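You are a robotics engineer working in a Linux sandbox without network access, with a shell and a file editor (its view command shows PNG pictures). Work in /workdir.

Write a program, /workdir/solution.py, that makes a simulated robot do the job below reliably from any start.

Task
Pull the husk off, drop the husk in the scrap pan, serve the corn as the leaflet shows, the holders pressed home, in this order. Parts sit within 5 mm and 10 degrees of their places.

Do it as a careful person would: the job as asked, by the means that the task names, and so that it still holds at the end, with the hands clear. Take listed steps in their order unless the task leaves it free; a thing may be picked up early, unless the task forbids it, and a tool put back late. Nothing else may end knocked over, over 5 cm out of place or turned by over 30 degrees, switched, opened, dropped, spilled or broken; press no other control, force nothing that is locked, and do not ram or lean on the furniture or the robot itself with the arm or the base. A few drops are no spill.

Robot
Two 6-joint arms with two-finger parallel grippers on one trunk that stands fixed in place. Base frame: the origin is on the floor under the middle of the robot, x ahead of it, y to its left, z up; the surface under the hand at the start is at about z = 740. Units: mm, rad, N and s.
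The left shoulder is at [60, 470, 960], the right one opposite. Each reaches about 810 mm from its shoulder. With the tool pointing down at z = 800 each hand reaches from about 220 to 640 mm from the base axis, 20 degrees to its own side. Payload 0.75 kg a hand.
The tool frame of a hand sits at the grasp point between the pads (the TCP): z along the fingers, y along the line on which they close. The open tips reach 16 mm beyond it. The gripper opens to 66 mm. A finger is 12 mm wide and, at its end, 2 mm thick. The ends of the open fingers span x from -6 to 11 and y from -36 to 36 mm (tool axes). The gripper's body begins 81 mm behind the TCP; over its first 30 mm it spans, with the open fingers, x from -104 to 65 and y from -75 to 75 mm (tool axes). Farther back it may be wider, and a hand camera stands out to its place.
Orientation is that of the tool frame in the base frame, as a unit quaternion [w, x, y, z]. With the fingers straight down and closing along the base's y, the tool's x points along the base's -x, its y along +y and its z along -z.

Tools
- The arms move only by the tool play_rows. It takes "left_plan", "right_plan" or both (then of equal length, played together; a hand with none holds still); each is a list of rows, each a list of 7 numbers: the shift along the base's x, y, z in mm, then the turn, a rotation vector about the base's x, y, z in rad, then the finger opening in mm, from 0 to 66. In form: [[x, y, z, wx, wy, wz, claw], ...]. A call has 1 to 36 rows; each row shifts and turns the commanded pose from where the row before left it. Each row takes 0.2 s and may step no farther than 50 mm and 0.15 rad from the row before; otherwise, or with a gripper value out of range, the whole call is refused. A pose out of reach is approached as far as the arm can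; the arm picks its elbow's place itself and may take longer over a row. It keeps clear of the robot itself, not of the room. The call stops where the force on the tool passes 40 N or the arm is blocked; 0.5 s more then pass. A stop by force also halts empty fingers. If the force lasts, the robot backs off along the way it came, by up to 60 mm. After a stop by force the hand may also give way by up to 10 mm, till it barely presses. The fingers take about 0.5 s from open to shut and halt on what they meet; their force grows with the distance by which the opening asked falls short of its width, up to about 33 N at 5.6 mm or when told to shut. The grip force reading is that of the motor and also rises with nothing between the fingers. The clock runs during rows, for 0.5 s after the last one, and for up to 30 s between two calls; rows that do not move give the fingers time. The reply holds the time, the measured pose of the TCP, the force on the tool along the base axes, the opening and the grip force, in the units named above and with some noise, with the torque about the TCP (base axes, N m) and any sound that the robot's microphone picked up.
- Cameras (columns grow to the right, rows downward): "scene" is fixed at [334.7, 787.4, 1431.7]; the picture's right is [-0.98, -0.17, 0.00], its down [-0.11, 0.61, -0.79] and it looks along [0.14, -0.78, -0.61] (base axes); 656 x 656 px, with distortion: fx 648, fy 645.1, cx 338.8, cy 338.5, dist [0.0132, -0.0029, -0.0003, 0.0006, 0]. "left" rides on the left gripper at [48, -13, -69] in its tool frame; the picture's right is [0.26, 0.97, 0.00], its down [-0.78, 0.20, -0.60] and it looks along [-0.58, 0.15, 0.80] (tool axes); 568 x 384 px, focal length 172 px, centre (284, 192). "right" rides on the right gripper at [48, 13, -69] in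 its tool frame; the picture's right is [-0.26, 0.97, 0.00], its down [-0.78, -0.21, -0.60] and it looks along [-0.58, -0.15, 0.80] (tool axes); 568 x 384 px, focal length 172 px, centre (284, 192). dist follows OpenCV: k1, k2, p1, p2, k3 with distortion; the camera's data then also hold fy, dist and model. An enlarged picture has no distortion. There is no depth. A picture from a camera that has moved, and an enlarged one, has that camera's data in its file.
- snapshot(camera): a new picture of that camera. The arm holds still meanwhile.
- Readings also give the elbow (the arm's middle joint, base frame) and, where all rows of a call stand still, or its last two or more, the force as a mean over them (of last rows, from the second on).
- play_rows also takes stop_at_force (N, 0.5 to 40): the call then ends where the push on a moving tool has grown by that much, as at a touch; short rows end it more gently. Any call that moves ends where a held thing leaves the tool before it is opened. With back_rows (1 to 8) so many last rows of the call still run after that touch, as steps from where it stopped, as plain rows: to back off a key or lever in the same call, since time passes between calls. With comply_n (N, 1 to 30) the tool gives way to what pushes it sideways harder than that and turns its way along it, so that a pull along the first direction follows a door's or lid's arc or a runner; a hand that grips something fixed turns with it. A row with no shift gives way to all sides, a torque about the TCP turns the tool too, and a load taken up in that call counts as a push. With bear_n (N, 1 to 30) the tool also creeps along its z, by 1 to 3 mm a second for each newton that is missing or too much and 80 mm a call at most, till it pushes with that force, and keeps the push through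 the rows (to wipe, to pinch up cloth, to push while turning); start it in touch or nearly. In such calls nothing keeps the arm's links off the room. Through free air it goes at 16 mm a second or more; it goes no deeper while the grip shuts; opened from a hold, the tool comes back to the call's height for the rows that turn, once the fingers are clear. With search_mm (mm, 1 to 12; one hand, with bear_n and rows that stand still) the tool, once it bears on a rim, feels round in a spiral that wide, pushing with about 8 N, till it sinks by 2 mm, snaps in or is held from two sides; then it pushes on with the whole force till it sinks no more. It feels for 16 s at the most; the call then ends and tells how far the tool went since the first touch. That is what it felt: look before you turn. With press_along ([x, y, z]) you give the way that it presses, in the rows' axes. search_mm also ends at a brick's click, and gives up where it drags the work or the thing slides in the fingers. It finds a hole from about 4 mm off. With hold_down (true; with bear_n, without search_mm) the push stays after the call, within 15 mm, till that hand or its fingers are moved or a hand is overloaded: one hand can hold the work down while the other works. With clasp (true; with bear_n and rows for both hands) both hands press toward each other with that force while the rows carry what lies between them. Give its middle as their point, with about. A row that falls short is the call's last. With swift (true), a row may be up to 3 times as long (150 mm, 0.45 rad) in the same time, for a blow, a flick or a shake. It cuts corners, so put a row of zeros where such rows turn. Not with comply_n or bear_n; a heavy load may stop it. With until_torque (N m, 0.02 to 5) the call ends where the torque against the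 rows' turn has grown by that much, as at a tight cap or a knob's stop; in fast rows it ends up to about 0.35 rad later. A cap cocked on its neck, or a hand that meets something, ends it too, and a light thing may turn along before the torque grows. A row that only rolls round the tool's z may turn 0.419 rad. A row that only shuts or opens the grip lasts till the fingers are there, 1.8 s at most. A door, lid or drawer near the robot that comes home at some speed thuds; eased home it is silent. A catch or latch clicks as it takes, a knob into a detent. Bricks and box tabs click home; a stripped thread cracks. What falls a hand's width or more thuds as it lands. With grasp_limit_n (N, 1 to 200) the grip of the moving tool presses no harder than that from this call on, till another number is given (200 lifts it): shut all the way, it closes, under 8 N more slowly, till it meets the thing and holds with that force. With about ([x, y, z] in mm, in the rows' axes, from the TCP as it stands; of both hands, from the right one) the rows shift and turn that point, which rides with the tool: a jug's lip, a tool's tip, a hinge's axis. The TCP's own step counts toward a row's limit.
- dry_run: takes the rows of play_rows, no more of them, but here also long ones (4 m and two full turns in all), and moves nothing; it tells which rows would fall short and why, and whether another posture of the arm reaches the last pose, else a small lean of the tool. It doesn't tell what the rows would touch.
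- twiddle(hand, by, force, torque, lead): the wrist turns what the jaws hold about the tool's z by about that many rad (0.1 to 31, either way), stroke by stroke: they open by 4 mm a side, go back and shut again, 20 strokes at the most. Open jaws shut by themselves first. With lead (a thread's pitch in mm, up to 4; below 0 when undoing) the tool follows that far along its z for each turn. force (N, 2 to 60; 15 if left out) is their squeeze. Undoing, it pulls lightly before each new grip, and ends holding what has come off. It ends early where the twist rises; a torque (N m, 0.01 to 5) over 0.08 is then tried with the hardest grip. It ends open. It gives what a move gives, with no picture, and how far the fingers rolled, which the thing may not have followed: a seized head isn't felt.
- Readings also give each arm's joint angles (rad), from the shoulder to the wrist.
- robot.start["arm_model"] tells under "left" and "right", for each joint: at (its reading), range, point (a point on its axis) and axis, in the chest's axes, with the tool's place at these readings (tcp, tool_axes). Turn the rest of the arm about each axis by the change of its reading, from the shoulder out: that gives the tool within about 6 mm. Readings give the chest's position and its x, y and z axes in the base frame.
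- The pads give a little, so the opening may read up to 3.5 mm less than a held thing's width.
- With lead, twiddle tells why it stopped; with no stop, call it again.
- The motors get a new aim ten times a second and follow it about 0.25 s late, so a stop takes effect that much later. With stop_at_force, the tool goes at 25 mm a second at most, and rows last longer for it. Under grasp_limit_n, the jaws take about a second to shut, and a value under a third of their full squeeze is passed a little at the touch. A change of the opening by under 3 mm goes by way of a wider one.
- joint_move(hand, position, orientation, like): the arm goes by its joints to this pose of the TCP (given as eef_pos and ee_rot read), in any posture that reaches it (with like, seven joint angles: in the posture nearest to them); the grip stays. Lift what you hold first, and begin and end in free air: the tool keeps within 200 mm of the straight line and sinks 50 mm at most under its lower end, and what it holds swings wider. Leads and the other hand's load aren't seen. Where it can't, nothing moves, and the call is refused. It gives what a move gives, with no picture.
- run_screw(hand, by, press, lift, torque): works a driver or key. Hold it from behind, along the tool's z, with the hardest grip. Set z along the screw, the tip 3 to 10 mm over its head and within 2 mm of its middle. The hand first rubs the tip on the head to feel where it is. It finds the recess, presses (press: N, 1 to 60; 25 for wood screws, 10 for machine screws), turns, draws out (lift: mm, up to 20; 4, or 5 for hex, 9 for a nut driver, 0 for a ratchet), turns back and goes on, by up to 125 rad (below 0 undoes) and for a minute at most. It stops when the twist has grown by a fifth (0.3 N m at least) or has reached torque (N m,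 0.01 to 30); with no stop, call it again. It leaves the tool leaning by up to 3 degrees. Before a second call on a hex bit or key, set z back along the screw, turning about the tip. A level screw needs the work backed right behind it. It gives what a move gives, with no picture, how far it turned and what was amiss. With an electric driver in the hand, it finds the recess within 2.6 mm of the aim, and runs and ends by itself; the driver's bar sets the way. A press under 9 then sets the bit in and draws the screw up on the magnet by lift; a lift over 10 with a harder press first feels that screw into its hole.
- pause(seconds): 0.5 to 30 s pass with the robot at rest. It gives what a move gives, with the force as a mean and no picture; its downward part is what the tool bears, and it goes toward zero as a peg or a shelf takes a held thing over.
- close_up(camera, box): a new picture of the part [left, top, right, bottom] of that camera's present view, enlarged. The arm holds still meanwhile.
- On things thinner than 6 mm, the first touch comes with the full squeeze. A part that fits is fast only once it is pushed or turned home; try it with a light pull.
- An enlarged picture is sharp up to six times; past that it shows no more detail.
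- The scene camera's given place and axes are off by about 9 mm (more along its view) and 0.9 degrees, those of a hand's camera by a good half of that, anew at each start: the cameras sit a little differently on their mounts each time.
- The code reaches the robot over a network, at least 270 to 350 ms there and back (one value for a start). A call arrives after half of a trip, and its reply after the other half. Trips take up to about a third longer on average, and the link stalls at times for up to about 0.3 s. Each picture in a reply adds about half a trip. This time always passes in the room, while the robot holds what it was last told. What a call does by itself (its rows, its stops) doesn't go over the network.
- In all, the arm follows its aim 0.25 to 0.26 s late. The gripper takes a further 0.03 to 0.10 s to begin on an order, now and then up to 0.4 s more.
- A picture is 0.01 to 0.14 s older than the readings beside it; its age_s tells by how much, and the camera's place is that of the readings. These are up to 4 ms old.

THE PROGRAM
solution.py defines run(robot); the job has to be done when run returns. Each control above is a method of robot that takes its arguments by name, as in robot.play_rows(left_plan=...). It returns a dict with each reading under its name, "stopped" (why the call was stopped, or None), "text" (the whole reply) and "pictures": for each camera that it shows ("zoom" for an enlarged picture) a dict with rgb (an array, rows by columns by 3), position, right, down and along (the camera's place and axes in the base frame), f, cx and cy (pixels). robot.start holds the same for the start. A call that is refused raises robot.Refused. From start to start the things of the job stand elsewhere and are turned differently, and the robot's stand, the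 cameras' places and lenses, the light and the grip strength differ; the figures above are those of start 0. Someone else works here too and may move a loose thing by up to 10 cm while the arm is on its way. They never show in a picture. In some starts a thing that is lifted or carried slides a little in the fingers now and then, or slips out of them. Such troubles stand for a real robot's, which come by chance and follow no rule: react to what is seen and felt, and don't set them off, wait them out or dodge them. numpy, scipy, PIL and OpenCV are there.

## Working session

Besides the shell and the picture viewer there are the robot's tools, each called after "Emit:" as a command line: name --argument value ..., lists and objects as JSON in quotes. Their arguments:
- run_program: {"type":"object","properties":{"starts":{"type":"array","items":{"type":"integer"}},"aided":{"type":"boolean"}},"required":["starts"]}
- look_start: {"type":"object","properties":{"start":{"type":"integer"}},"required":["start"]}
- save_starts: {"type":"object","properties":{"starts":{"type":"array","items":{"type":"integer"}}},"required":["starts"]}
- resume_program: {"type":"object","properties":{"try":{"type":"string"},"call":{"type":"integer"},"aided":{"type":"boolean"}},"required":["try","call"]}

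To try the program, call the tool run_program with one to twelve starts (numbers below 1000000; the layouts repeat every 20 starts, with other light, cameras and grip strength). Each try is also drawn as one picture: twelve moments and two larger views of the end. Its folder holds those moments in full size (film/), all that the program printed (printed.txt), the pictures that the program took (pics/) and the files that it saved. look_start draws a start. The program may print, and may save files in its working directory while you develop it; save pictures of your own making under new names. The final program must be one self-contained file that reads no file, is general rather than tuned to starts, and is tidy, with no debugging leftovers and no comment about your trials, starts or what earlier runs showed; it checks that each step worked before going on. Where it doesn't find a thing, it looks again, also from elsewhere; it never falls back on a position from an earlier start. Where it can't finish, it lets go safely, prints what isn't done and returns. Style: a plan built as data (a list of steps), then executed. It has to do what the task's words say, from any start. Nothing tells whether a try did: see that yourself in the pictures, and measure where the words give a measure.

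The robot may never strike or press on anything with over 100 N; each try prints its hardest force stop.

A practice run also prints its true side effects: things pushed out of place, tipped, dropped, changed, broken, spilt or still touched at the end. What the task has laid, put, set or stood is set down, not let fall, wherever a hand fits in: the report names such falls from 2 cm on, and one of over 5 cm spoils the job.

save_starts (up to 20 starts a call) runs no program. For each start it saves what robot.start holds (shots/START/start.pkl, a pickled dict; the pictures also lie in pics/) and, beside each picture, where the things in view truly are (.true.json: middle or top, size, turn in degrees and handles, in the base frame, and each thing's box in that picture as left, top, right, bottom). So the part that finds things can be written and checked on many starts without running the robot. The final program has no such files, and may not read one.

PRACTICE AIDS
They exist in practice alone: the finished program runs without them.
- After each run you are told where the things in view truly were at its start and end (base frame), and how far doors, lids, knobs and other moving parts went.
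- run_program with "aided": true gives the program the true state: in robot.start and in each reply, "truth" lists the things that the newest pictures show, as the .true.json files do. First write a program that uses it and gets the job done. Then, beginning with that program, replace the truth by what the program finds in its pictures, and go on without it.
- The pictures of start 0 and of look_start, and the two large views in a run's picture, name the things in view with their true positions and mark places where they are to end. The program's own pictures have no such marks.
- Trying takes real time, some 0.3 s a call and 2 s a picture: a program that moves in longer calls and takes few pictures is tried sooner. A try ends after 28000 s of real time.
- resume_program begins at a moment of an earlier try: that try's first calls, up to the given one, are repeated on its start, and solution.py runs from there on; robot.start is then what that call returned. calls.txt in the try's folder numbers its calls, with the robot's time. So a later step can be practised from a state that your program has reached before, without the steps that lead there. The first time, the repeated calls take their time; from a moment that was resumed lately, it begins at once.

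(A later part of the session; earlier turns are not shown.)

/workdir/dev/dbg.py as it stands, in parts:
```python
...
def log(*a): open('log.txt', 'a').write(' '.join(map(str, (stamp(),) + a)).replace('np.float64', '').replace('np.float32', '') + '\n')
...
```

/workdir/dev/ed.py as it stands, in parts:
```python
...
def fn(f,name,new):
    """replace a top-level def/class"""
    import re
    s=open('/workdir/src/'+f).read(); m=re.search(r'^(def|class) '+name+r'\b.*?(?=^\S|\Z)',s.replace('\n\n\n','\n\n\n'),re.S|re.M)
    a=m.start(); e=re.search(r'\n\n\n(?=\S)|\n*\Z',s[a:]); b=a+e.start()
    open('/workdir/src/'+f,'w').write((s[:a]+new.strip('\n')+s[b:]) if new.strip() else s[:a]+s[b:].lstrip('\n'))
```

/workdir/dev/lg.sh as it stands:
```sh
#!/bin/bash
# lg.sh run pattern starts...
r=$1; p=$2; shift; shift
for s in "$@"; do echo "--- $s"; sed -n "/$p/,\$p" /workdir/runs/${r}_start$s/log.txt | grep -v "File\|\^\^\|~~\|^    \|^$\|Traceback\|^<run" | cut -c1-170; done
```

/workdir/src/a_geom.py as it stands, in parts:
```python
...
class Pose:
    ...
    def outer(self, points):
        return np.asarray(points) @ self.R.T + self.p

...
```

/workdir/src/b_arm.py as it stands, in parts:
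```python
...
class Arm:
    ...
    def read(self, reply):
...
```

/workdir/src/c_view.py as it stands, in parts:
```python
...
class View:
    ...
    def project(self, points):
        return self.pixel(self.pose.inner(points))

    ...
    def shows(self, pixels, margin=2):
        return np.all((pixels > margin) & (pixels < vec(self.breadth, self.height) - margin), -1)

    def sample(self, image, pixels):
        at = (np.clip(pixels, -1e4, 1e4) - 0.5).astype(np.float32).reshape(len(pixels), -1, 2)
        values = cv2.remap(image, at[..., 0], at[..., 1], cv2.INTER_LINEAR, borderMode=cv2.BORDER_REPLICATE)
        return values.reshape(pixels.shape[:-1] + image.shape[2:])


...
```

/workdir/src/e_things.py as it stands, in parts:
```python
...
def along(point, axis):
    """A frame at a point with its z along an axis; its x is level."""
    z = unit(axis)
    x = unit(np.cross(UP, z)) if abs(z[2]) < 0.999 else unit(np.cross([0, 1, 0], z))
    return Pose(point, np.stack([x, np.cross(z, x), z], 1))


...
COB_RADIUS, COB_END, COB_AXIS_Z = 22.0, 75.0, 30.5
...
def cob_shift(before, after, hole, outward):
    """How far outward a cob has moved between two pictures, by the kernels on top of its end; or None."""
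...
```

```bash
cd /workdir; cat src/b_arm.py src/f_scene.py src/y_plan.py
```

```text
# ---------------------------------------------------------------- arm control

SAG = vec(0, 2.75, 2.0, 22, 22, 22) / 1000        # rad per N m of gravity
SLACK = vec(5.5, 3.5, 8, 2.0, 1.8, 5.0) / 1000    # rad by which a joint trails its command
SLACK_PER_TORQUE = vec(0, 1.23, 0, 0, 0, 0) / 1000
JOINT_READINGS = [0, 1, 3, 4, 5, 6]
HAND_CORNERS = np.array([(x, s * y, z) for s in (-1, 1) for x, y, z in
                         [(3, 36, 16), (65, 35, -78), (-102, 25, -96), (-111, 25, -117), (25, 75, -81),
                          (-25, 75, -81), (45, 45, -210), (-45, 45, -210)]])
WRIST_OVER_TRUNK = ([150, 204, 205], [900, 866, 0])      # at these x, the robot keeps its wrists above these z
HEEL, TRUNK_CORNER = vec(-104, 0, -100), (208, 835)      # it keeps this point of a hand beyond this x or this z
SAFE_Z = TABLE + 105      # nothing within reach on the table is as high
INWARD = {"left": -1, "right": 1}      # the way along y in which each hand faces the other
PARKED = {side: Pose(vec(340, -330 * way, 950), tool_axes(way * 90 * DEG, 10 * DEG)) for side, way in INWARD.items()}


class Arm:
    """One arm: its calibration, its readings, and commands that allow for sag and friction."""

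    def __init__(self, side, reply):
        self.side = side
        self.offset = np.zeros(6)      # true joint angles less their readings
        self.drift = np.zeros(6)       # what sag and friction do beyond their model
        self.way = np.zeros(6)         # the way in which each joint last moved
        self.thing = self.held = None  # what the hand holds, and its pose in the tool's frame
        self.bound = False             # what it holds is fast to something else
        self.rise = 0.6                # mm above a hole at which its spikes go in
        self.gains = np.ones(3)        # for the red, green and blue of its camera
        self.astray = True             # the robot's command is not known exactly
        self.read(reply)
        self.claw = min(66.0, self.width)
        self.command = self.aim = self.reading.copy()      # what the robot is told, and where that should lead
        self.trim = np.zeros(3)        # the shift by which errors have been made up for since the last long move
        self.lens = View(reply["pictures"][side])
        self.mount = self.given_mount = self.read_pose.inverse() * self.lens.pose

    def read(self, reply):
        w, x, y, z = reply[self.side + "_ee_rot"]
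        self.read_pose = Pose(reply[self.side + "_eef_pos"], Rotation.from_quat([x, y, z, w]).as_matrix())
        self.reading = np.array(reply[self.side + "_joint angles"])[JOINT_READINGS]
        self.width = reply[self.side + "_gripper_width"]
        self.force = np.array(reply[self.side + "_contact_force"])
        # The reading of the TCP is finer than those of the joints.
        J, rest = jacobian(self.side, self.reading), self.read_pose.p - forward(self.side, self.reading).p
        self.reading += J.T @ np.linalg.solve(J @ J.T + 80 ** 2 * np.eye(3), rest)

    @property
    def q(self):
        return self.reading + self.offset

    @property
    def pose(self):
        """Where the tool truly is."""
        return forward(self.side, self.q)

    def solve(self, pose, margin=0.05):
        """True joint angles for a pose, or None if it is not well within reach."""
        q = inverse(self.side, pose)
        if q is None or q[4] < 0.15 or q[2] < 0.3 + margin:
            return None
        read = q - self.offset
        x, _, z = arm_frames(self.side, read)[3]
        if z < np.interp(x, *WRIST_OVER_TRUNK) or np.all(pose.outer(HEEL)[[0, 2]] < TRUNK_CORNER):
            return None
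        return q if np.all(read > JOINT_LOW + margin) and np.all(read < JOINT_HIGH - margin) else None

    def line(self, *poses, start=None):
        """Joint path that takes the tool in straight lines through these poses."""
        path = [self.q if start is None else start]
        for pose in poses:
            first = forward(self.side, path[-1])
            span = np.linalg.norm(pose.p - first.p) / 12 + np.linalg.norm(rotvec(pose.R @ first.R.T)) / 0.06
            for t in np.linspace(0, 1, int(span) + 2)[1:]:
                q = inverse(self.side, first.towards(pose, t))
                if q is None or np.abs(q - path[-1]).max() > 1.0:
                    raise Trouble(f"the {self.side} hand cannot follow a line to {pose.p.round()}")
                path.append(q)
        return path

    def lowest(self, pose):
        cargo = [self.held.outer(self.thing.kind.points)] if self.thing else []
        return pose.outer(np.vstack([HAND_CORNERS, *cargo]))[:, 2].min()

    def raised(self, pose, floor=SAFE_Z):
        """The pose lifted until the hand clears the floor, and drawn in if it must be."""
        pose = pose.shifted(UP * max(0, floor - self.lowest(pose)))
        inward = unit((SHOULDER[self.side] - pose.p) * [1, 1, 0])
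        for mm in range(0, 100, 4):
            if self.solve(pose.shifted(mm * inward), 0.02) is not None:
                return pose.shifted(mm * inward)
        raise Trouble(f"the {self.side} hand cannot pass over {pose.p.round()}")

    def route(self, pose, floor=SAFE_Z):
        """Joint path to a pose: straight up, over everything on the table, and straight down."""
        if self.solve(pose, 0.02) is None:
            raise Trouble(f"the {self.side} hand cannot reach {pose.p.round()}")
        path = self.line(self.raised(self.pose, floor))
        first, last = path[-1], inverse(self.side, self.raised(pose, floor))
        for q in np.linspace(first, last, int(np.abs(last - first).max() / 0.1) + 2)[1:]:
            path.append(inverse(self.side, self.raised(forward(self.side, q), floor)))
        return path + self.line(pose, start=last)[1:]

    def lag(self, q, way):
        """How far the command must lie beyond joint angles q while the joints move in these ways."""
        torque = joint_torques(self.side, q, load=self.thing.kind.mass if self.thing else 0)
        return -SAG * torque + way * (SLACK + SLACK_PER_TORQUE * np.abs(torque))

    def timed(self, path, speed):
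        """Resamples a joint path into one point a row, easing in and out."""
        dense = [path[0]]
        for q in path[1:]:
            dense += list(np.linspace(dense[-1], q, int(np.abs(q - dense[-1]).max() / 0.05) + 2)[1:])
        poses = [forward(self.side, q) for q in dense]
        steps = [max(np.linalg.norm(b.p - a.p) / (speed / 5), np.linalg.norm(rotvec(b.R @ a.R.T)) / 0.115,
                     np.abs(qb - qa).max() / 0.16, 1e-6)
                 for a, b, qa, qb in zip(poses, poses[1:], dense, dense[1:])]
        rows = np.r_[0, np.cumsum(steps)]
        count = int(np.ceil(rows[-1] + 1.8))
        pace = np.minimum(np.minimum(0.55 * np.arange(1, count + 1), 0.3 * np.arange(count, 0, -1)), 1)
        return [np.array([np.interp(t, rows, column) for column in np.array(dense).T])
                for t in np.cumsum(pace) / pace.sum() * rows[-1]]

    def commands(self, points):
        """The commanded joint angles that make the arm pass through these true ones."""
        out = []
        for before, q in zip([self.q] + points, points):
            self.way = np.where(np.abs(q - before) > 2e-4, np.sign(q - before), self.way)
            out.append(q - self.offset + self.drift + self.lag(q, self.way))
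        self.aim, self.trim = points[-1], np.zeros(3)
        return out

    def step(self, change):
        """The command that moves the joints by a small change, across their slack if they turn back."""
        way = np.where(np.abs(change) > 3e-4, np.sign(change), self.way)
        command = self.command + change + self.lag(self.q, way) - self.lag(self.q, self.way)
        self.way = way
        return command

    def amended(self, change, shift):
        """Adds a small shift of the tool to a change of the joints.

        The wrist, which has little slack, does most of it; the other joints turn back only if they must."""
        J = jacobian(self.side, self.q)
        roll = 100 * vec(0, 0, 0, np.cos(self.q[4]), 0, 1)
        costs, wanted = np.vstack([J, roll, np.diag([100, 100, 100, 10, 10, 3])]), np.r_[shift, np.zeros(7)]
        way = np.where(np.abs(change) > 3e-4, np.sign(change), self.way) * [1, 1, 1, 0, 0, 0]
        more = lsq_linear(costs, wanted, (np.where(way > 0, -change, -1), np.where(way < 0, -change, 1)), "bvls").x
        if np.linalg.norm(J @ more - shift) > 0.2 + 0.4 * np.linalg.norm(shift):
            more = np.linalg.lstsq(costs, wanted, rcond=None)[0]
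        return change + more

    @property
    def error(self):
        """How far the tool, or what it holds, is from where it should be."""
        point = self.held.p if self.thing else np.zeros(3)
        return self.pose.outer(point) - forward(self.side, self.aim).outer(point)

    def steer(self, pose, pressing=np.zeros(3)):
        """The command for a short step to a pose. It makes up for the error, except in the way that it presses.

        A small error is made up for only in part, since the joints stick and then slip."""
        aim = inverse(self.side, pose)
        if aim is None:
            raise Trouble(f"the {self.side} hand cannot reach {pose.p.round()}")
        error = self.error - (self.error @ pressing) * pressing
        trim = np.clip(self.trim - 0.8 * error + 0.5 * np.clip(error, -1.2, 1.2), -7, 7)
        change = self.amended(aim - self.aim, trim - self.trim)
        self.aim, self.trim = aim, trim
        return self.step(change)

    def learn(self, before):
        """After a move through free air: notes what the model missed in the joints that have moved."""
        missed = self.command - self.reading - self.lag(self.q, self.way)
        moved = (self.q - before) * self.way > 0.001
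        self.drift = np.clip(np.where(moved, 0.3 * self.drift + 0.7 * missed, self.drift), -0.03, 0.03)

    def rows(self, commands):
        """Rows for play_rows that lead from the present command through these."""
        out = []
        for q in commands:
            a, b = forward(self.side, self.command), forward(self.side, q)
            step = np.r_[b.p - a.p, rotvec(b.R @ a.R.T)]
            parts = int(max(np.linalg.norm(step[:3]) / 49, np.linalg.norm(step[3:]) / 0.148)) + 1
            out += [[*map(float, step / parts), float(self.claw)]] * parts
            self.command = q
        return out


class Rig:
    """The robot with both arms."""

    def __init__(self, robot):
        self.robot = robot
        self.left, self.right = Arm("left", robot.start), Arm("right", robot.start)
        self.arms = (self.left, self.right)
        self.snaps = 0      # how many have been heard

    def note(self, reply):
        for arm in self.arms:
            arm.read(reply)
        self.reply = reply
        self.snaps += reply["text"].count("snap")

    def sync(self, arm, q):
        """Moves by the joints to true angles q, after which the command is known exactly."""
        command = q - arm.offset + arm.lag(q, 0)
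        pose = forward(arm.side, command)
        x, y, z, w = Rotation.from_matrix(pose.R).as_quat()
        self.note(self.robot.joint_move(hand=arm.side, position=pose.p.tolist(), orientation=[w, x, y, z],
                                        like=np.insert(command, 2, 0).tolist()))
        arm.command, arm.aim, arm.way, arm.astray = command, q, np.zeros(6), False

    def play(self, commands, hold=0):
        """Plays the commands of one or both arms together; hold adds rows that stand still."""
        plans = {arm: arm.rows(qs) for arm, qs in commands.items()}
        length = max(len(rows) for rows in plans.values()) + hold
        for arm, rows in plans.items():
            rows += [[0.0] * 6 + [float(arm.claw)]] * (length - len(rows))
        for first in range(0, length, 36):
            self.note(self.robot.play_rows(**{arm.side + "_plan": rows[first:first + 36]
                                              for arm, rows in plans.items()}))
            if self.reply["stopped"] or "out of reach" in self.reply["text"]:
                for arm in plans:
                    arm.command, arm.astray = arm.reading + arm.drift + arm.lag(arm.q, 0), True
                raise Trouble(f"a move was cut short: {self.reply['stopped'] or 'out of reach'}")

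    def ease(self, commands):
        """Takes one or both arms to commands that lie close by."""
        self.play({arm: [arm.command + (q - arm.command) * t for t in (0.5, 0.9, 1)] for arm, q in commands.items()})

    def follow(self, paths, speed=170, free=True):
        """Takes one or both arms along joint paths; free tells that they touch nothing."""
        before = {arm: arm.q for arm in paths}
        points = {arm: arm.timed(path, speed) for arm, path in paths.items()}
        self.play({arm: arm.commands(qs) for arm, qs in points.items()})
        for arm, qs in points.items():
            if free:
                arm.learn(qs[-4] if len(qs) > 6 else before[arm])

    def move(self, arm, *poses, speed=170, free=True):
        self.follow({arm: arm.line(*poses)}, speed, free)

    def go(self, arm, pose, alone=True):
        """Takes a hand to a pose by way of free air; the other one gives way unless they work together."""
        if alone:
            self.give_way(arm, pose)
        if arm.astray:
            self.move(arm, arm.raised(arm.pose), speed=100, free=False)
            self.sync(arm, arm.q)
        self.follow({arm: arm.route(pose)}, 200)

    def give_way(self, arm, pose):
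        """Parks the other hand if it is near a pose to which this one will go."""
        if (self.other(arm).pose.p[1] - pose.p[1]) * INWARD[arm.side] < 270:
            self.park(self.other(arm))

    def park(self, arm):
        if np.linalg.norm(arm.pose.p - PARKED[arm.side].p) > 25:
            self.go(arm, PARKED[arm.side], alone=False)

    def other(self, arm):
        return self.left if arm is self.right else self.right

    def settle(self, arm, pose, within=1.2):
        """Corrects what friction has left of the error to a pose."""
        for _ in range(4):
            if np.linalg.norm(arm.error) < within:
                break
            self.ease({arm: arm.steer(pose)})

    def bear_down(self, arm, **options):
        """Lets a hand press down lightly, and then relaxes it where it has got to."""
        still = [[0.0] * 6 + [float(arm.claw)]] * 3
        arm.astray = True
        self.note(self.robot.play_rows(**{arm.side + "_plan": still}, bear_n=7, press_along=[0, 0, -1], **options))
        log("bear", options, arm.pose.p, arm.force)
        self.sync(arm, arm.q)
        log("relaxed", arm.pose.p, arm.force)

    def grip(self, arm, width):
        """Opens or shuts the fingers and returns the opening."""
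        arm.claw = width
        self.play({arm: []}, hold=1)
        return arm.width

    def look(self, arm=None, box=None):
        """A picture from a hand's camera (with its true pose) or from the scene camera."""
        name = arm.side if arm else "scene"
        if box is None:
            picture = self.robot.snapshot(camera=name)["pictures"][name]
        else:
            picture = self.robot.close_up(camera=name, box=[int(b) for b in box])["pictures"]["zoom"]
        view = View(picture)
        if arm:
            arm.reading = inverse(arm.side, view.pose * arm.given_mount.inverse())
            view.arm, view.reading, view.width = arm, arm.reading, arm.width
            view.pose = arm.pose * arm.mount
            view.balance(arm.gains)
            if arm.thing:
                view.cargo = (arm.pose * arm.held).outer(arm.thing.kind.points)
        return view

    def look_closely(self, arm, points):
        """An enlarged picture of the place round these points."""
        pixels = arm.lens.pixel((arm.pose * arm.mount).inner(points))
        size = vec(arm.lens.breadth, arm.lens.height)
        half = size / 2 * np.clip((np.ptp(pixels, axis=0) / size).max(), 0.2, 1)
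        middle = np.clip((pixels.min(0) + pixels.max(0)) / 2, half, size - half)
        return self.look(arm, np.r_[middle - half, middle + half])


# ---------------------------------------------------------------- what stands where

BOARD_TOP, BLOCK_TOP, PAN_FLOOR = TABLE + 12, TABLE + 36, TABLE + 4
BOARD_HALF, BLOCK_HALF, TRAY_HALF = vec(150, 137, 12), vec(45, 90, 36), vec(60, 135, 12)
PEG_ROWS = vec(-74, 2)      # along the y of the cobs' board
ROOM = 8.0      # mm that the hands like to keep from what they pass


class Thing:
    """A round thing."""

    def __init__(self, kind, pose):
        self.kind, self.pose = kind, pose
        self.placed = False     # it has come to its place
        self.doubted = False    # it may have been pushed since it was seen
        self.holders = {}       # of a cob: those that stick in it, by the side
        self.presses = 0        # how often they have been pressed in; twice for a press in which both snapped

    def seen_from(self, frame):
        return Thing(self.kind, frame.inverse() * self.pose)

    @property
    def axis(self):
        return self.pose.R[:, 2]

    @property
    def upright(self):
        return self.axis[2] > 0.9

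    def distance(self, points):
        x, y, z = np.moveaxis(self.pose.inner(points), -1, 0)
        half = vec(self.kind.radius, np.ptp(self.kind.ends) / 2)
        return box_distance(np.stack([np.hypot(x, y), z - self.kind.ends.mean()], -1), half)

    def surroundings(self):
        """The corners of a box round it, with some room."""
        return self.pose.outer([(x, y, z) for x in (-1, 1) for y in (-1, 1) for z in self.kind.ends + [-9, 9]]
                               * vec(self.kind.radius + 9, self.kind.radius + 9, 1))


def hand_points(width):
    """Points all over the side of the hand that faces the work, in the tool's frame."""
    points = []
    for z in np.r_[np.arange(-58, TIP_Z, 4.5), TIP_Z]:
        back, front, thick = (np.interp(z, FINGER_SECTIONS[:, 0], FINGER_SECTIONS[:, k]) for k in (1, 2, 3))
        points += [(x, s * (width / 2 * GAP_PER_WIDTH + t), z)
                   for x in np.linspace(back, front, 3) for t in (0, thick) for s in (-1, 1)]
    for a, b, half in (((-25, -81), (25, -81), 75), ((-25, -81), (-102, -96), 25), ((-102, -96), (-111, -117), 25),
                       ((-111, -117), (-45, -210), 35), ((40, -70), (65, -78), 35), ((65, -78), (45, -210), 35)):
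        points += [(x, y, z) for x, z in np.linspace(a, b, 8) for y in np.linspace(-half, half, half // 6)]
    return np.array(points)


class Scene:
    """What is known of the table: the frames of the dishes and boards, and the things that no hand holds."""

    def __init__(self):
        self.server = self.server_found = self.pan = None
        self.board = self.tray = self.block = None      # the cobs' board, the holders' board and the block on it
        self.things = []
        self.served = []    # the cobs in their grooves
        self.lost = []      # things that are not where they were

    def loose(self, kind):
        return [thing for thing in self.things if thing.kind is kind and not thing.placed]

    def groove(self, number):
        return along(self.server.outer([GROOVES[number], 0, COB_AXIS_Z]), self.server.R[:, 1])

    def ring(self):
        return along(self.server.outer([RING_X, 0, PLATE_Z + CROCK_HALF]), UP)

    def move_server(self, pose):
        for thing in self.things:
            if thing.placed:
                thing.pose = pose * self.server.inverse() * thing.pose
        self.server = pose

    def boxes(self):
        """The pan and the boards: frame, half sizes and the height at which things rest on them."""
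        boxes = ((self.pan, PAN_HALF, PAN_FLOOR), (self.block, BLOCK_HALF, BLOCK_TOP),
                 (self.tray, TRAY_HALF, BOARD_TOP), (self.board, BOARD_HALF, BOARD_TOP))
        return [box for box in boxes if box[0]]

    def support(self, points):
        """The heights of what lies under these points."""
        heights = [TABLE + server_height(*self.server.inner(points).T[:2])]
        heights += [top * np.all(np.abs(frame.inner(points)[:, :2]) < half[:2], 1) for frame, half, top in self.boxes()]
        return np.max(heights, 0)

    def at_rest(self, kind, pose):
        """The pose of the crock, or of a lying thing, once it is level and on what is under it."""
        if kind is CROCK:
            return along(vec(*pose.p[:2], self.support(pose.p[None])[0] + CROCK_HALF), UP)
        height = self.support(pose.outer(np.outer(0.8 * np.linspace(*kind.ends, 9), UP))).max() + kind.rest
        return along(vec(*pose.p[:2], height), pose.R[:, 2] * [1, 1, 0])

    def distances(self, points, but=()):
        """How near these points come to the table, the server, and each box and thing."""
        x, y, z = self.server.inner(points).T
        found = [z, np.maximum(np.maximum(np.abs(x) - PLATE_X, np.abs(y) - PLATE_Y), z - server_height(x, y))]
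        found += [box_distance(frame.inner(points), half) for frame, half, _ in self.boxes()]
        found += [thing.distance(points) for thing in self.things if thing not in but]
        return np.array([d.min() for d in found])

    def squeeze(self, arm, poses, width, but=(), cargo=np.zeros((0, 3))):
        """How tight it is for a hand in these poses: 0 with room to spare, infinite if it can't be there."""
        if any(arm.solve(pose) is None for pose in poses):
            return np.inf
        points = np.vstack([hand_points(width), cargo])
        gaps = self.distances(np.vstack([pose.outer(points) for pose in poses]), but)
        return np.inf if gaps.min() < -0.5 else (np.maximum(ROOM - gaps, 0) ** 2).sum()


def roomiest(options, squeeze):
    """The option with the least squeeze, earlier ones being favoured; None if none will do."""
    costs = [squeeze(option) + 0.7 * rank for rank, option in enumerate(options)]
    return options[np.argmin(costs)] if costs and min(costs) < np.inf else None


# ---------------------------------------------------------------- the plan

def get_ready(rig, scene):
    for arm in rig.arms:
        rig.sync(arm, inverse(arm.side, PARKED[arm.side]))
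    scene.server = scene.server_found = calibrate(rig)


def clear_hands(rig, scene):
    for arm in rig.arms:
        rig.park(arm)


PLAN = [("measure the arms against the server", get_ready),
        ("find the pan and the holders", survey_right),
        ("find the cobs", survey_left),
        ("pull the husk off", pull_husk),
        ("drop the husk in the scrap pan", drop_husk),
        ("make room round the server", make_room),
        *[step for number in range(4) for step in
          ((f"lay cob {number + 1} in its groove", lay_cob, number),
           (f"press the holders of cob {number + 1} home", fit_holders, number))],
        ("set the butter crock in the ring", set_crock),
        ("take the hands clear", clear_hands)]
TRIES = 8      # for each step


def recover(rig, scene):
    """Takes stock after a step has failed: notes what has slipped, lets go of what is fast, and lifts the hands."""
    rig.note(rig.robot.pause(seconds=0.5))
    for arm in rig.arms:
        if slipped(arm):
            thing, arm.thing, arm.bound = arm.thing, None, False
            if thing is not rig.other(arm).thing:
                thing.pose = arm.pose * arm.held
                scene.lost.append(thing)
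            rig.grip(arm, LET_GO[thing.kind])
    for arm in rig.arms:
        if arm.bound:
            let_go(rig, scene, arm, up=55)
        elif not arm.thing and arm.claw < 20:
            rig.grip(arm, 26)
        if arm.lowest(arm.pose) < SAFE_Z - 10:
            rig.move(arm, arm.raised(arm.pose), speed=90, free=False)


def attempt(action, *arguments):
    """Carries an action out, and returns what went wrong, if anything."""
    rig = arguments[0]
    try:
        action(*arguments)
    except (Trouble, rig.robot.Refused) as trouble:
        log(traceback.format_exc())
        return trouble
    return None


def run(robot):
    rig, scene = Rig(robot), Scene()
    failures, index = [0] * len(PLAN), 0
    while index < len(PLAN) and failures[index] < TRIES:
        name, action, *arguments = PLAN[index]
        trouble = attempt(action, rig, scene, *arguments)
        if trouble is None:
            index += 1
            continue
        print(f"Trouble at '{name}': {trouble}")
        failures[index] += 1
        index -= isinstance(trouble, Setback)
        attempt(recover, rig, scene)
    if index < len(PLAN):
        for arm in rig.arms:
            attempt(empty_hand, rig, scene, arm)
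        attempt(clear_hands, rig, scene)
        print("Not done: " + "; ".join(name for name, *_ in PLAN[index:-1]))
    else:
        print("Done.")
```

```bash
cd /workdir; cat > /tmp/e1.py <<'EOF'
exec(open('/workdir/dev/ed.py').read())
fn('e_things.py','cob_shift','''def cob_shift(before, after, hole, outward):
    """How far outward a cob has moved between two pictures, by its end face and the kernels on top; or None."""
    def details(view, points):
        return view.sample(view.image - cv2.GaussianBlur(view.image, (0, 0), 7), view.project(points))

    angle, length = np.meshgrid(np.arange(-0.7, 0.7, 0.025), np.arange(-15, 0, 0.5))
    top = np.stack([COB_RADIUS * np.sin(angle), COB_RADIUS * np.cos(angle), length], -1).reshape(-1, 3)
    u, v = np.meshgrid(np.arange(-23, 23, 0.6), np.arange(-14, 23, 0.8))
    beside_spike = (np.hypot(u, v) < 22.5) & ((np.abs(u) > 4.5) | (v > 6))
    face = along(hole, outward)
    points = face.outer(np.vstack([top, np.stack([u, v, 0 * u], -1)[beside_spike]]))
    points = points[before.shows(before.project(points), 3)]
    if len(points) < 300:
        return None
    shifts = np.array([(x, 0, z) for x in np.linspace(-1.4, 1.4, 5) for z in np.arange(-12, 12, 0.3)])
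    moved = points + (shifts @ face.R.T)[:, None]
    shown = after.shows(after.project(moved))[..., None]
    a, b = details(before, points[None]) * shown, details(after, moved) * shown
    likeness = (a * b).sum((1, 2)) / np.sqrt((a * a).sum((1, 2)) * (b * b).sum((1, 2)) + 1e-9)
    log("likeness %.2f" % likeness.max(), round(shifts[likeness.argmax(), 2], 1))
    return shifts[likeness.argmax(), 2] if likeness.max() > 0.28 else None
''')
EOF
cat dev/ed.py; python3 /tmp/e1.py; grep -n "def cob_shift" -A3 src/e_things.py; dev/lg.sh 029 "lay cob 4" 68 | head -80
```

```text
def sub(f,a,b):
    s=open('/workdir/src/'+f).read(); assert s.count(a)==1,(f,a,s.count(a)); open('/workdir/src/'+f,'w').write(s.replace(a,b))
def fn(f,name,new):
    """replace a top-level def/class"""
    import re
    s=open('/workdir/src/'+f).read(); m=re.search(r'^(def|class) '+name+r'\b.*?(?=^\S|\Z)',s.replace('\n\n\n','\n\n\n'),re.S|re.M)
    a=m.start(); e=re.search(r'\n\n\n(?=\S)|\n*\Z',s[a:]); b=a+e.start()
    open('/workdir/src/'+f,'w').write((s[:a]+new.strip('\n')+s[b:]) if new.strip() else s[:a]+s[b:].lstrip('\n'))
246:def cob_shift(before, after, hole, outward):
247-    """How far outward a cob has moved between two pictures, by its end face and the kernels on top; or None."""
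248-    def details(view, points):
249-        return view.sample(view.image - cv2.GaussianBlur(view.image, (0, 0), 7), view.project(points))
--- 68
[639s #342] ===== lay cob 4 in its groove
[649s #344] see cob v079 [(0.89)] [-1.4 -2.8  0. ]
[656s #347] shut left cob 43.5 [-0.3  0.1 -0.6]
[656s #347] aside [386. 208. 774.] [-1.  0.  0.]
[663s #350] down 18.5 [-0.2  0.2 -0.3] [ 0.7  0.1 -1.4]
[665s #351] down 16 [-0.7  0.4 -1.6] [0.1 0.2 0.1]
[666s #352] down 14 [-0.6  0.6 -1.2] [-0.3  0.5 -0.1]
[668s #353] down 12 [-0.7  0.4 -0.7] [-0.6  0.3 -0.6]
[669s #354] down 10 [-0.7  0.5 -0.3] [ 0.   0.2 -0.2]
[671s #355] down 8 [-1.2  0.9 -2.5] [-1.1  1.6 -0.2]
[672s #356] down 6 [ 0.2  0.8 -2.4] [-0.4  1.1  0.9]
[674s #357] down 4 [-0.1  1.  -2.4] [-1.6  1.7 -0.1]
[675s #358] down 2 [-0.3  0.4 -1.9] [-1.4  2.2  2. ]
[675s #358] set down 2 [-0.3  0.4  0.1] [-1.4  2.2  2. ]
[680s #360] TROUBLE lay cob 4 in its groove the left hand cannot reach groove 4
[683s #362] ===== lay cob 4 in its groove
[684s #364] see cob v080 [(0.9)] [ 0.7 -1.1  0. ]
[691s #367] shut left cob 43.5 [-0.9  0.3  0.1]
[691s #367] aside [386. 208. 774.] [-1.  0.  0.]
[696s #370] down 18.5 [-1.2 -0.4 -0.5] [-0.6  0.8 -1. ]
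[697s #371] down 16 [-0.9 -0.6 -0.3] [ 1.1  0.  -0.6]
[698s #372] down 14 [-1.  -0.1 -0.9] [ 0.3 -0.3 -1. ]
[700s #373] down 12 [-1.   0.2 -0.9] [ 0.4 -0.1 -0.3]
[701s #374] down 10 [-1.9  1.1 -1.9] [-0.1  1.   0.5]
[703s #375] down 8 [ 0.3 -0.9 -0.7] [ 1.1 -1.1  0.7]
[704s #376] down 6 [-0.  -0.5 -1.2] [ 0.5 -0.6 -0.7]
[706s #377] down 4 [ 0.2  0.1 -1.1] [0.7 0.1 0.2]
[707s #378] down 2 [-0.1  0.5 -0.9] [0.2 0.9 1.1]
[707s #378] set down 2 [-0.1  0.5  1.1] [0.2 0.9 1.1]
[712s #380] TROUBLE lay cob 4 in its groove the left hand cannot reach groove 4
[715s #382] ===== lay cob 4 in its groove
[717s #384] see cob v081 [(0.89)] [ 0.4 -1.5  0. ]
[722s #386] shut left cob 43.8 [ 0.9  0.9 -0.4]
[722s #386] aside [386. 208. 774.] [-1.  0.  0.]
[726s #389] down 18.5 [-0.6 -0.  -1.4] [-0.1 -1.2  0.2]
[728s #390] down 16 [-0.6  0.6 -0.9] [-0.1 -0.8  0.4]
[729s #391] down 14 [-0.7  0.9 -1.2] [-1.3 -0.7  0.1]
[731s #392] down 12 [-0.5  1.  -1.4] [-0.4 -0.3 -0.3]
[732s #393] down 10 [ 1.   0.7 -0.3] [ 0.  -1.4  0.5]
[734s #394] down 8 [ 0.6  1.5 -1.3] [ 0.2  0.  -0.1]
[735s #395] down 6 [-0.9  0.7 -1.9] [-0.4 -0.6 -1.4]
[737s #396] down 4 [-1.5  0.6 -2.7] [-1.   0.8 -0.2]
[737s #396] set down 4 [-1.5  0.6  1.3] [-1.   0.8 -0.2]
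[740s #398] TROUBLE lay cob 4 in its groove the left hand cannot reach groove 4
[744s #400] ===== lay cob 4 in its groove
[745s #402] see cob v082 [(0.87)] [0.7 0.3 0. ]
[755s #408] shut left cob 43.5 [-0.6 -1.5  1.1]
[755s #408] aside [386. 208. 774.] [-1.  0.  0.]
[760s #411] down 18.5 [-0.5  2.5 -2.4] [ 0.3 -0.6 -0.4]
[762s #412] down 16 [-0.9  2.2 -2.5] [-0.8  0.9 -0.8]
[763s #413] down 14 [ 0.8  0.7 -2. ] [-0.4 -0.7 -0.7]
[765s #414] down 12 [ 0.8  0.6 -1.9] [-0.1  0.7 -1.1]
[766s #415] down 10 [-0.4 -0.5 -1.5] [-0.4  0.5 -0.1]
[768s #416] down 8 [-0.7 -0.1 -1.7] [-0.4  0.3 -1.1]
[769s #417] down 6 [-0.8 -0.1 -2.2] [0. 0. 0.]
[770s #418] down 4 [ 0.2  0.7 -2.7] [-0.6 -1.  -0.1]
[770s #418] set down 4 [0.2 0.7 1.3] [-0.6 -1.  -0.1]
[774s #420] TROUBLE lay cob 4 in its groove the left hand cannot reach groove 4
[777s #422] GAVE UP
```

```bash
cd /workdir; cat dev/lg.sh dev/dbg.py dev/r1.py dev/lib.py; cat dev/t30.py | head -50
```

```text
#!/bin/bash
# lg.sh run pattern starts...
r=$1; p=$2; shift; shift
for s in "$@"; do echo "--- $s"; sed -n "/$p/,\$p" /workdir/runs/${r}_start$s/log.txt | grep -v "File\|\^\^\|~~\|^    \|^$\|Traceback\|^<run" | cut -c1-170; done


# ---- development harness
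import pickle, time, traceback, inspect
np.set_printoptions(precision=1, suppress=True, linewidth=250)
G = {}
def stamp(): return f"[{G['rig'].reply['clock'] if 'rig' in G and hasattr(G['rig'],'reply') else 0:.0f}s #{G.get('calls',0)}]"
def log(*a): open('log.txt', 'a').write(' '.join(map(str, (stamp(),) + a)).replace('np.float64', '').replace('np.float32', '') + '\n')
def say(*a): log(*a); print(stamp(), *a)
class Tap:
    def __init__(s, r): s.r = r; s.start = r.start; s.Refused = r.Refused; G['truth'] = r.start.get('truth')
    def __getattr__(s, n):
        def f(**k):
            out = getattr(s.r, n)(**k); G['calls'] = G.get('calls', 0) + 1
            if out.get('truth'): G['truth'] = out['truth']
            if out.get('stopped'): log('STOPPED', n, out['stopped'])
            t = out.get('text', '')
            for line in t.splitlines():
                if any(w in line.lower() for w in ('heard', 'short')): log('TEXT', line[:200])
            return out
        return f
_look = Rig.look
def look(rig, arm=None, box=None, tag=None):
    v = _look(rig, arm, box); n = G['pic'] = G.get('pic', 0) + 1
    tag = tag or [f.function for f in inspect.stack()[1:5] if f.function not in ('look_closely', 'lookouts')][0]
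    name = f"v{n:03d}_{arm.side if arm else 'scene'}_{tag}"
    cv2.imwrite(name + '.png', v.rgb[:, :, ::-1]); sc = G['scene']
    d = dict(f=v.f, centre=v.centre, p=v.pose.p, R=v.pose.R, truth=G.get('truth'), side=arm and arm.side, call=G.get('calls'),
             arms={a.side: dict(reading=a.reading, offset=a.offset, mp=a.mount.p, mR=a.mount.R, width=a.width, gains=a.gains, kind=a.thing and a.thing.kind.name, held=a.thing and (a.held.p, a.held.R)) for a in rig.arms},
             server=sc.server and (sc.server.p, sc.server.R), things=[(t.kind.name, t.pose.p, t.pose.R, t.placed) for t in sc.things])
    pickle.dump(d, open(name + '.pkl', 'wb')); v.name = name
    return v
Rig.look = look
_play = Rig.play
def play(rig, commands, hold=0):
    pre = {a: (a.command.copy(), a.reading.copy()) for a in commands}
    try: _play(rig, commands, hold)
    finally:
        with open('moves.pkl', 'ab') as f:
            for a, qs in commands.items(): pickle.dump(dict(side=a.side, c0=pre[a][0], r0=pre[a][1], cs=qs, r1=a.reading.copy(), way=a.way.copy(), offset=a.offset, bound=a.bound, thing=a.thing and a.thing.kind.name, by=[x.function for x in inspect.stack()[1:4]], call=G.get('calls'), force=a.force), f)
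Rig.play = play
KINDS = {k.name: k for k in (HOLDER, COB, HUSK, CROCK, EAR)}
def freeze(o, memo):
    if isinstance(o, Kind): return ('K', o.name)
    if isinstance(o, (Pose, Thing, Scene, Arm)):
        if id(o) not in memo: memo[id(o)] = None; memo[id(o)] = (type(o).__name__, {k: freeze(v, memo) for k, v in vars(o).items() if k != 'lens'})
        return ('O', id(o))
    if isinstance(o, list): return ('L', [freeze(x, memo) for x in o])
    if isinstance(o, dict): return ('D', {k: freeze(x, memo) for k, x in o.items()})
    return ('V', o)
def thaw(f, memo, made):
    if f[0] == 'K': return KINDS[f[1]]
    if f[0] == 'L': return [thaw(x, memo, made) for x in f[1]]
    if f[0] == 'V': return f[1]
    if f[0] == 'D': return {k: thaw(x, memo, made) for k, x in f[1].items()}
    if f[1] not in made:
        c, d = memo[f[1]]; c = globals()[c]; made[f[1]] = o = c.__new__(c); vars(o).update({k: thaw(v, memo, made) for k, v in d.items()})
    return made[f[1]]
def mark(rig, scene, i):
    memo = {}; top = freeze([scene, rig.left, rig.right], memo); pickle.dump((top, memo, i, G.get('pic', 0)), open(f"state{G.get('calls', 0)}.pkl", 'wb'))
def find_state(robot):
    import glob, re; best_ = []
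    for lg in glob.glob('/workdir/runs/*/log.txt'):
        for t, c in re.findall(r'\[(\d+)s #(\d+)\] =====', open(lg).read()):
            f = lg[:-7] + f'state{c}.pkl'
            if abs(int(t) - robot.start['clock']) > 5: continue
            try: memo = pickle.load(open(f, 'rb'))[1]
            except Exception: continue
            ps = [memo[d['read_pose'][1]][1]['p'][1] for c_, d in memo.values() if c_ == 'Arm']
            best_.append((round(max(np.abs(p - robot.start[s + '_eef_pos']).max() for p, s in zip(ps, ('left', 'right'))), 3), -int(f.split('/')[-2][:3]), f))
    d, _, f = min(best_); print('from', f, d); return f.split('/')[-2], int(f.split('state')[-1][:-4])
def open_job(robot):
    tap = Tap(robot); first = 0
    if robot.start['clock'] > 0:
        RESUME = find_state(robot); top, memo, first, G['pic'] = pickle.load(open(f'/workdir/runs/{RESUME[0]}/state{RESUME[1]}.pkl', 'rb')); scene, L, R = thaw(top, memo, {}); G['calls'] = RESUME[1]
        rig = Rig.__new__(Rig); rig.robot, rig.left, rig.right, rig.arms, rig.snaps, rig.reply = tap, L, R, (L, R), 0, robot.start
        old = pickle.load(open('/workdir/shots/0/start.pkl', 'rb'))
        for a in rig.arms: a.lens = View(old['pictures'][a.side]); vars(a).setdefault("gains", np.ones(3))
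        for k, v in vars(Scene()).items(): vars(scene).setdefault(k, v)
    else:
        rig, scene = Rig(tap), Scene()
    G['rig'], G['scene'] = rig, scene
    return rig, scene, first
def run(robot):
    rig, scene, index = open_job(robot)
    failures = [0] * len(PLAN)
    while index < len(PLAN) and failures[index] < DEV_TRIES:
        name, action, *arguments = PLAN[index]
        mark(rig, scene, index); log('=====', name)
        try: trouble = attempt(action, rig, scene, *arguments)
        except Exception as e:
            log(traceback.format_exc()); say('CRASH', name, repr(e)[:150]); return
        if trouble is None:
            index += 1; continue
        say('TROUBLE', name[:24], trouble); failures[index] += 1
        index -= isinstance(trouble, Setback)
        attempt(recover, rig, scene)
    say('done' if index == len(PLAN) else 'GAVE UP')
DEV_TRIES = 4
import pickle,glob,time,json,sys
exec(''.join(open(f).read() for f in sorted(glob.glob('/workdir/src/[a-y]_*.py'))))
def log(*a):
    if VERB: print(*a)
VERB=True
np.set_printoptions(precision=2,suppress=True,linewidth=200)
def start(st): return pickle.load(open(f'/workdir/shots/{st}/start.pkl','rb'))
def things(st): return json.load(open(f'/workdir/shots/{st}/pics/000_scene.true.json'))['things']
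class FakeArm: pass
def loadv(f):
    """view saved by the harness"""
    f=f.replace('.png','').replace('.pkl',''); d=pickle.load(open(f+'.pkl','rb')); R=d['R']
    v=View(dict(rgb=cv2.imread(f+'.png')[:,:,::-1],f=d['f'],cx=d['centre'][0],cy=d['centre'][1],position=d['p'],right=R[:,0],down=R[:,1],along=R[:,2]))
    v.arms={}
    for side,a in d['arms'].items():
        arm=Arm.__new__(Arm); arm.side=side; arm.reading=a['reading']; arm.offset=a['offset']; arm.mount=Pose(a['mp'],a['mR']); arm.width=a['width']; arm.thing=None; arm.held=a.get('held') and Pose(*a['held']); v.arms[side]=arm
    if d['side']: v.arm=v.arms[d['side']]; v.reading=v.arm.reading; v.width=v.arm.width
    v.truth=d['truth']; v.server=d['server'] and Pose(*d['server']); v.name=f; v.d=d
    return v
def rectify(v,P,ur,vr,s):
    u=np.arange(ur[0],ur[1],1/s); w=np.arange(vr[1],vr[0],-1/s); U,V=np.meshgrid(u,w)
    im=v.sample(v.rgb,v.project(P.outer(np.stack([U,V,0*U],-1)))).copy()
    for a in range(int(np.ceil(ur[0]/10)*10),int(ur[1]),10):
        x=int((a-ur[0])*s); cv2.line(im,(x,0),(x,8),(255,0,0),1)
        if a%20==0: cv2.putText(im,str(a),(x-10,20),0,.35,(255,0,0),1)
    for a in range(int(np.ceil(vr[0]/10)*10),int(vr[1]),10):
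        y=int((vr[1]-a)*s); cv2.line(im,(0,y),(8,y),(255,0,0),1); cv2.putText(im,str(a),(10,y+4),0,.35,(255,0,0),1)
    return im
def save(im,f='/workdir/dev/m1.png'): cv2.imwrite(f,im[:,:,::-1])
def g1(p): return sorted(glob.glob('/workdir/runs/'+p))
def draw(v,fit,im=None,s=1):
    im=cv2.resize(v.rgb,None,fx=s,fy=s,interpolation=cv2.INTER_CUBIC) if im is None else im
    if fit is not None and fit.score>0:
        for p,g in zip(fit.at,fit.good): cv2.circle(im,(int(p[0]*s),int(p[1]*s)),1,(255,0,255) if g else (255,0,0),-1)
    return im
def label(im,t): cv2.putText(im,str(t),(3,12),0,.42,(255,0,255),1); return im
def grid(ims,c):
    ims=list(ims); ims+=[0*ims[0]]*(-len(ims)%c); return np.vstack([np.hstack(ims[i:i+c]) for i in range(0,len(ims),c)])
import os
def gains_of(run,side):
    f=f'{run}/gains_{side}.npy'
    if not os.path.exists(f):
        vs=[loadv(g) for g in sorted(glob.glob(run+f'/v*_{side}_calibrate.png'))]
        if not vs: return np.ones(3)
        gs=[]
        for v in vs:
            fit=seek_server(v)
            if fit: gs.append(white_balance([v],fit.server))
        np.save(f,np.median(gs,0))
    return np.load(f)
def loadb(f):
    v=loadv(f)
    if v.arm:
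        g=v.d['arms'][v.arm.side].get('gains')
        v.balance(gains_of(os.path.dirname(f),v.arm.side) if g is None else g)
        k=v.d['arms'][v.arm.side].get('kind')
        if k: v.cargo=(v.arm.pose*v.arm.held).outer({k.name:k for k in (HOLDER,COB,HUSK,CROCK,EAR)}[k].points)
    return v
_src=open('/workdir/dev/dbg.py').read(); KINDS={k.name:k for k in (HOLDER,COB,HUSK,CROCK,EAR)}
exec(_src[_src.index('def thaw'):_src.index('def mark')])
def state(run,call=None):
    fs=sorted(glob.glob(f'/workdir/runs/{run}/state*.pkl'),key=lambda f:int(f.split('state')[-1][:-4]))
    top,memo,i,_=pickle.load(open(fs[-1] if call is None else f'/workdir/runs/{run}/state{call}.pkl','rb')); scene,L,R=thaw(top,memo,{})
    rig=Rig.__new__(Rig); rig.left,rig.right,rig.arms=L,R,(L,R); return rig,scene
exec(open('lib.py').read())
def fake(side):
    a=Arm.__new__(Arm); a.side=side; a.offset=np.zeros(6); a.thing=None; a.width=66; return a
L,Rr=fake('left'),fake('right')
rig=Rig.__new__(Rig); rig.left,rig.right,rig.arms=L,Rr,(L,Rr)
def scene_of(st):
    T=things(st); sc=Scene(); g=lambda n:[t for t in T if t['name']==n]
    s=g('corn server')[0]; sc.server=sc.server_found=planar(*s['centre'][:2],(s['yaw']+90)*DEG)
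    p=[t for t in T if t['name'].startswith('scrap')][0]; sc.pan=planar(*p.get('centre',p.get('top'))[:2],p['yaw']*DEG)
    hs=[Thing(HOLDER,along(np.array(t['centre'])-10*UP,UP)) for t in g('corn holder')]
    sc.block=row_frame(hs,90*DEG)*Pose(np.zeros(3),rot_z(-90*DEG)); sc.tray=sc.block.shifted(-36*sc.block.R[:,1])
    cs=sorted(g('trimmed cob'),key=lambda t:t['centre'][0]); cobs=[Thing(COB,along(np.array(t['centre']),UP)) for t in cs[1:]]
    row=row_frame(cobs,0); sc.board=row.shifted(row.R@vec(-39,38,0))
    for c in cobs: c.pose=along(c.pose.p,row.R[:,1])
    cr=[t for t in T if 'crock' in t['name']]
    sc.things=hs+cobs+[Thing(EAR,along(np.array(cs[0]['centre']),row.R[:,1]))]+[Thing(CROCK,along(np.array(c['centre']),UP)) for c in cr]
    return sc
if __name__=='__main__':
  for st in range(20):
    t0=time.time()
    try: sc=scene_of(st)
    except Exception as e: print(st,repr(e)); continue
    ear=sc.loose(EAR)[0]; o=f'{st} n{len(sc.loose(HOLDER))} ear{ear.pose.p[:2].round()} '
    g=choose_grip(sc,L,ear,husk_grips)
    if g is None: print(o,'NO HUSK GRIP'); continue
    sc.things.remove(ear); L.held=g.held; L.width=52; lp=g.pose(ear.pose)
    def workable(place):
        drawn = [aim(L.held, place.shifted(mm * place.R[:, 2] + 2 * UP), -lp.R[:, 2]) for mm in (0, 70, PULL)]
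        return (sc.squeeze(L, drawn, L.width) < np.inf, all(choose_grip(sc, Rr, ear, end_grips(at), place) for at in (BARE_END, BARE_END + 12)))
    ws=[workable(ear.pose.shifted(-mm*ear.axis)) for mm in range(0,140,10)]
    o+=''.join('#' if a and b else 'L' if a else 'R' if b else '.' for a,b in ws)
    home=sc.server_found
    shifts = sorted((vec(x, y, 0) for x in (0, -12, -24) for y in range(0, 45, 5)), key=np.linalg.norm)
    goal = min((home.shifted(home.R @ shift) for shift in shifts if np.linalg.norm(shift) < MOST_SHIFT), key=lambda pose: tightness(rig, sc, pose) + 0.5 * np.linalg.norm(pose.p - home.p))
    o+=f' slide {home.inner(goal.p)[:2].round()} {tightness(rig,sc,home):.0f}->{tightness(rig,sc,goal):.0f}'
    sc.server=goal; sc.things=[t for t in sc.things if t.kind is CROCK]+[Thing(COB,sc.groove(n)) for n in range(4)]
    ring=sc.ring(); S={a:choose_setting(sc,a,CROCK,crock_grips(a,ring.p),ring) for a in rig.arms}
    arm=min(rig.arms,key=lambda a:S[a][1]+25*(a is L)); o+=f' crock {arm.side} {[round(s[1]) if s[0] else None for s in S.values()]}'
    if sc.loose(CROCK) and S[arm][0]:
        cr=sc.loose(CROCK)[0]; grips=lambda place: standing_grips(S[arm][0].held, heading_of(place.p - SHOULDER[arm.side]), 40, 0, 45)
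        o+=f' direct {bool(choose_grip(sc,arm,cr,grips))} other {bool(choose_grip(sc,rig.other(arm),cr,lambda p: crock_grips(rig.other(arm),p.p,30)))}'
    print(o,f'{time.time()-t0:.0f}s')
```

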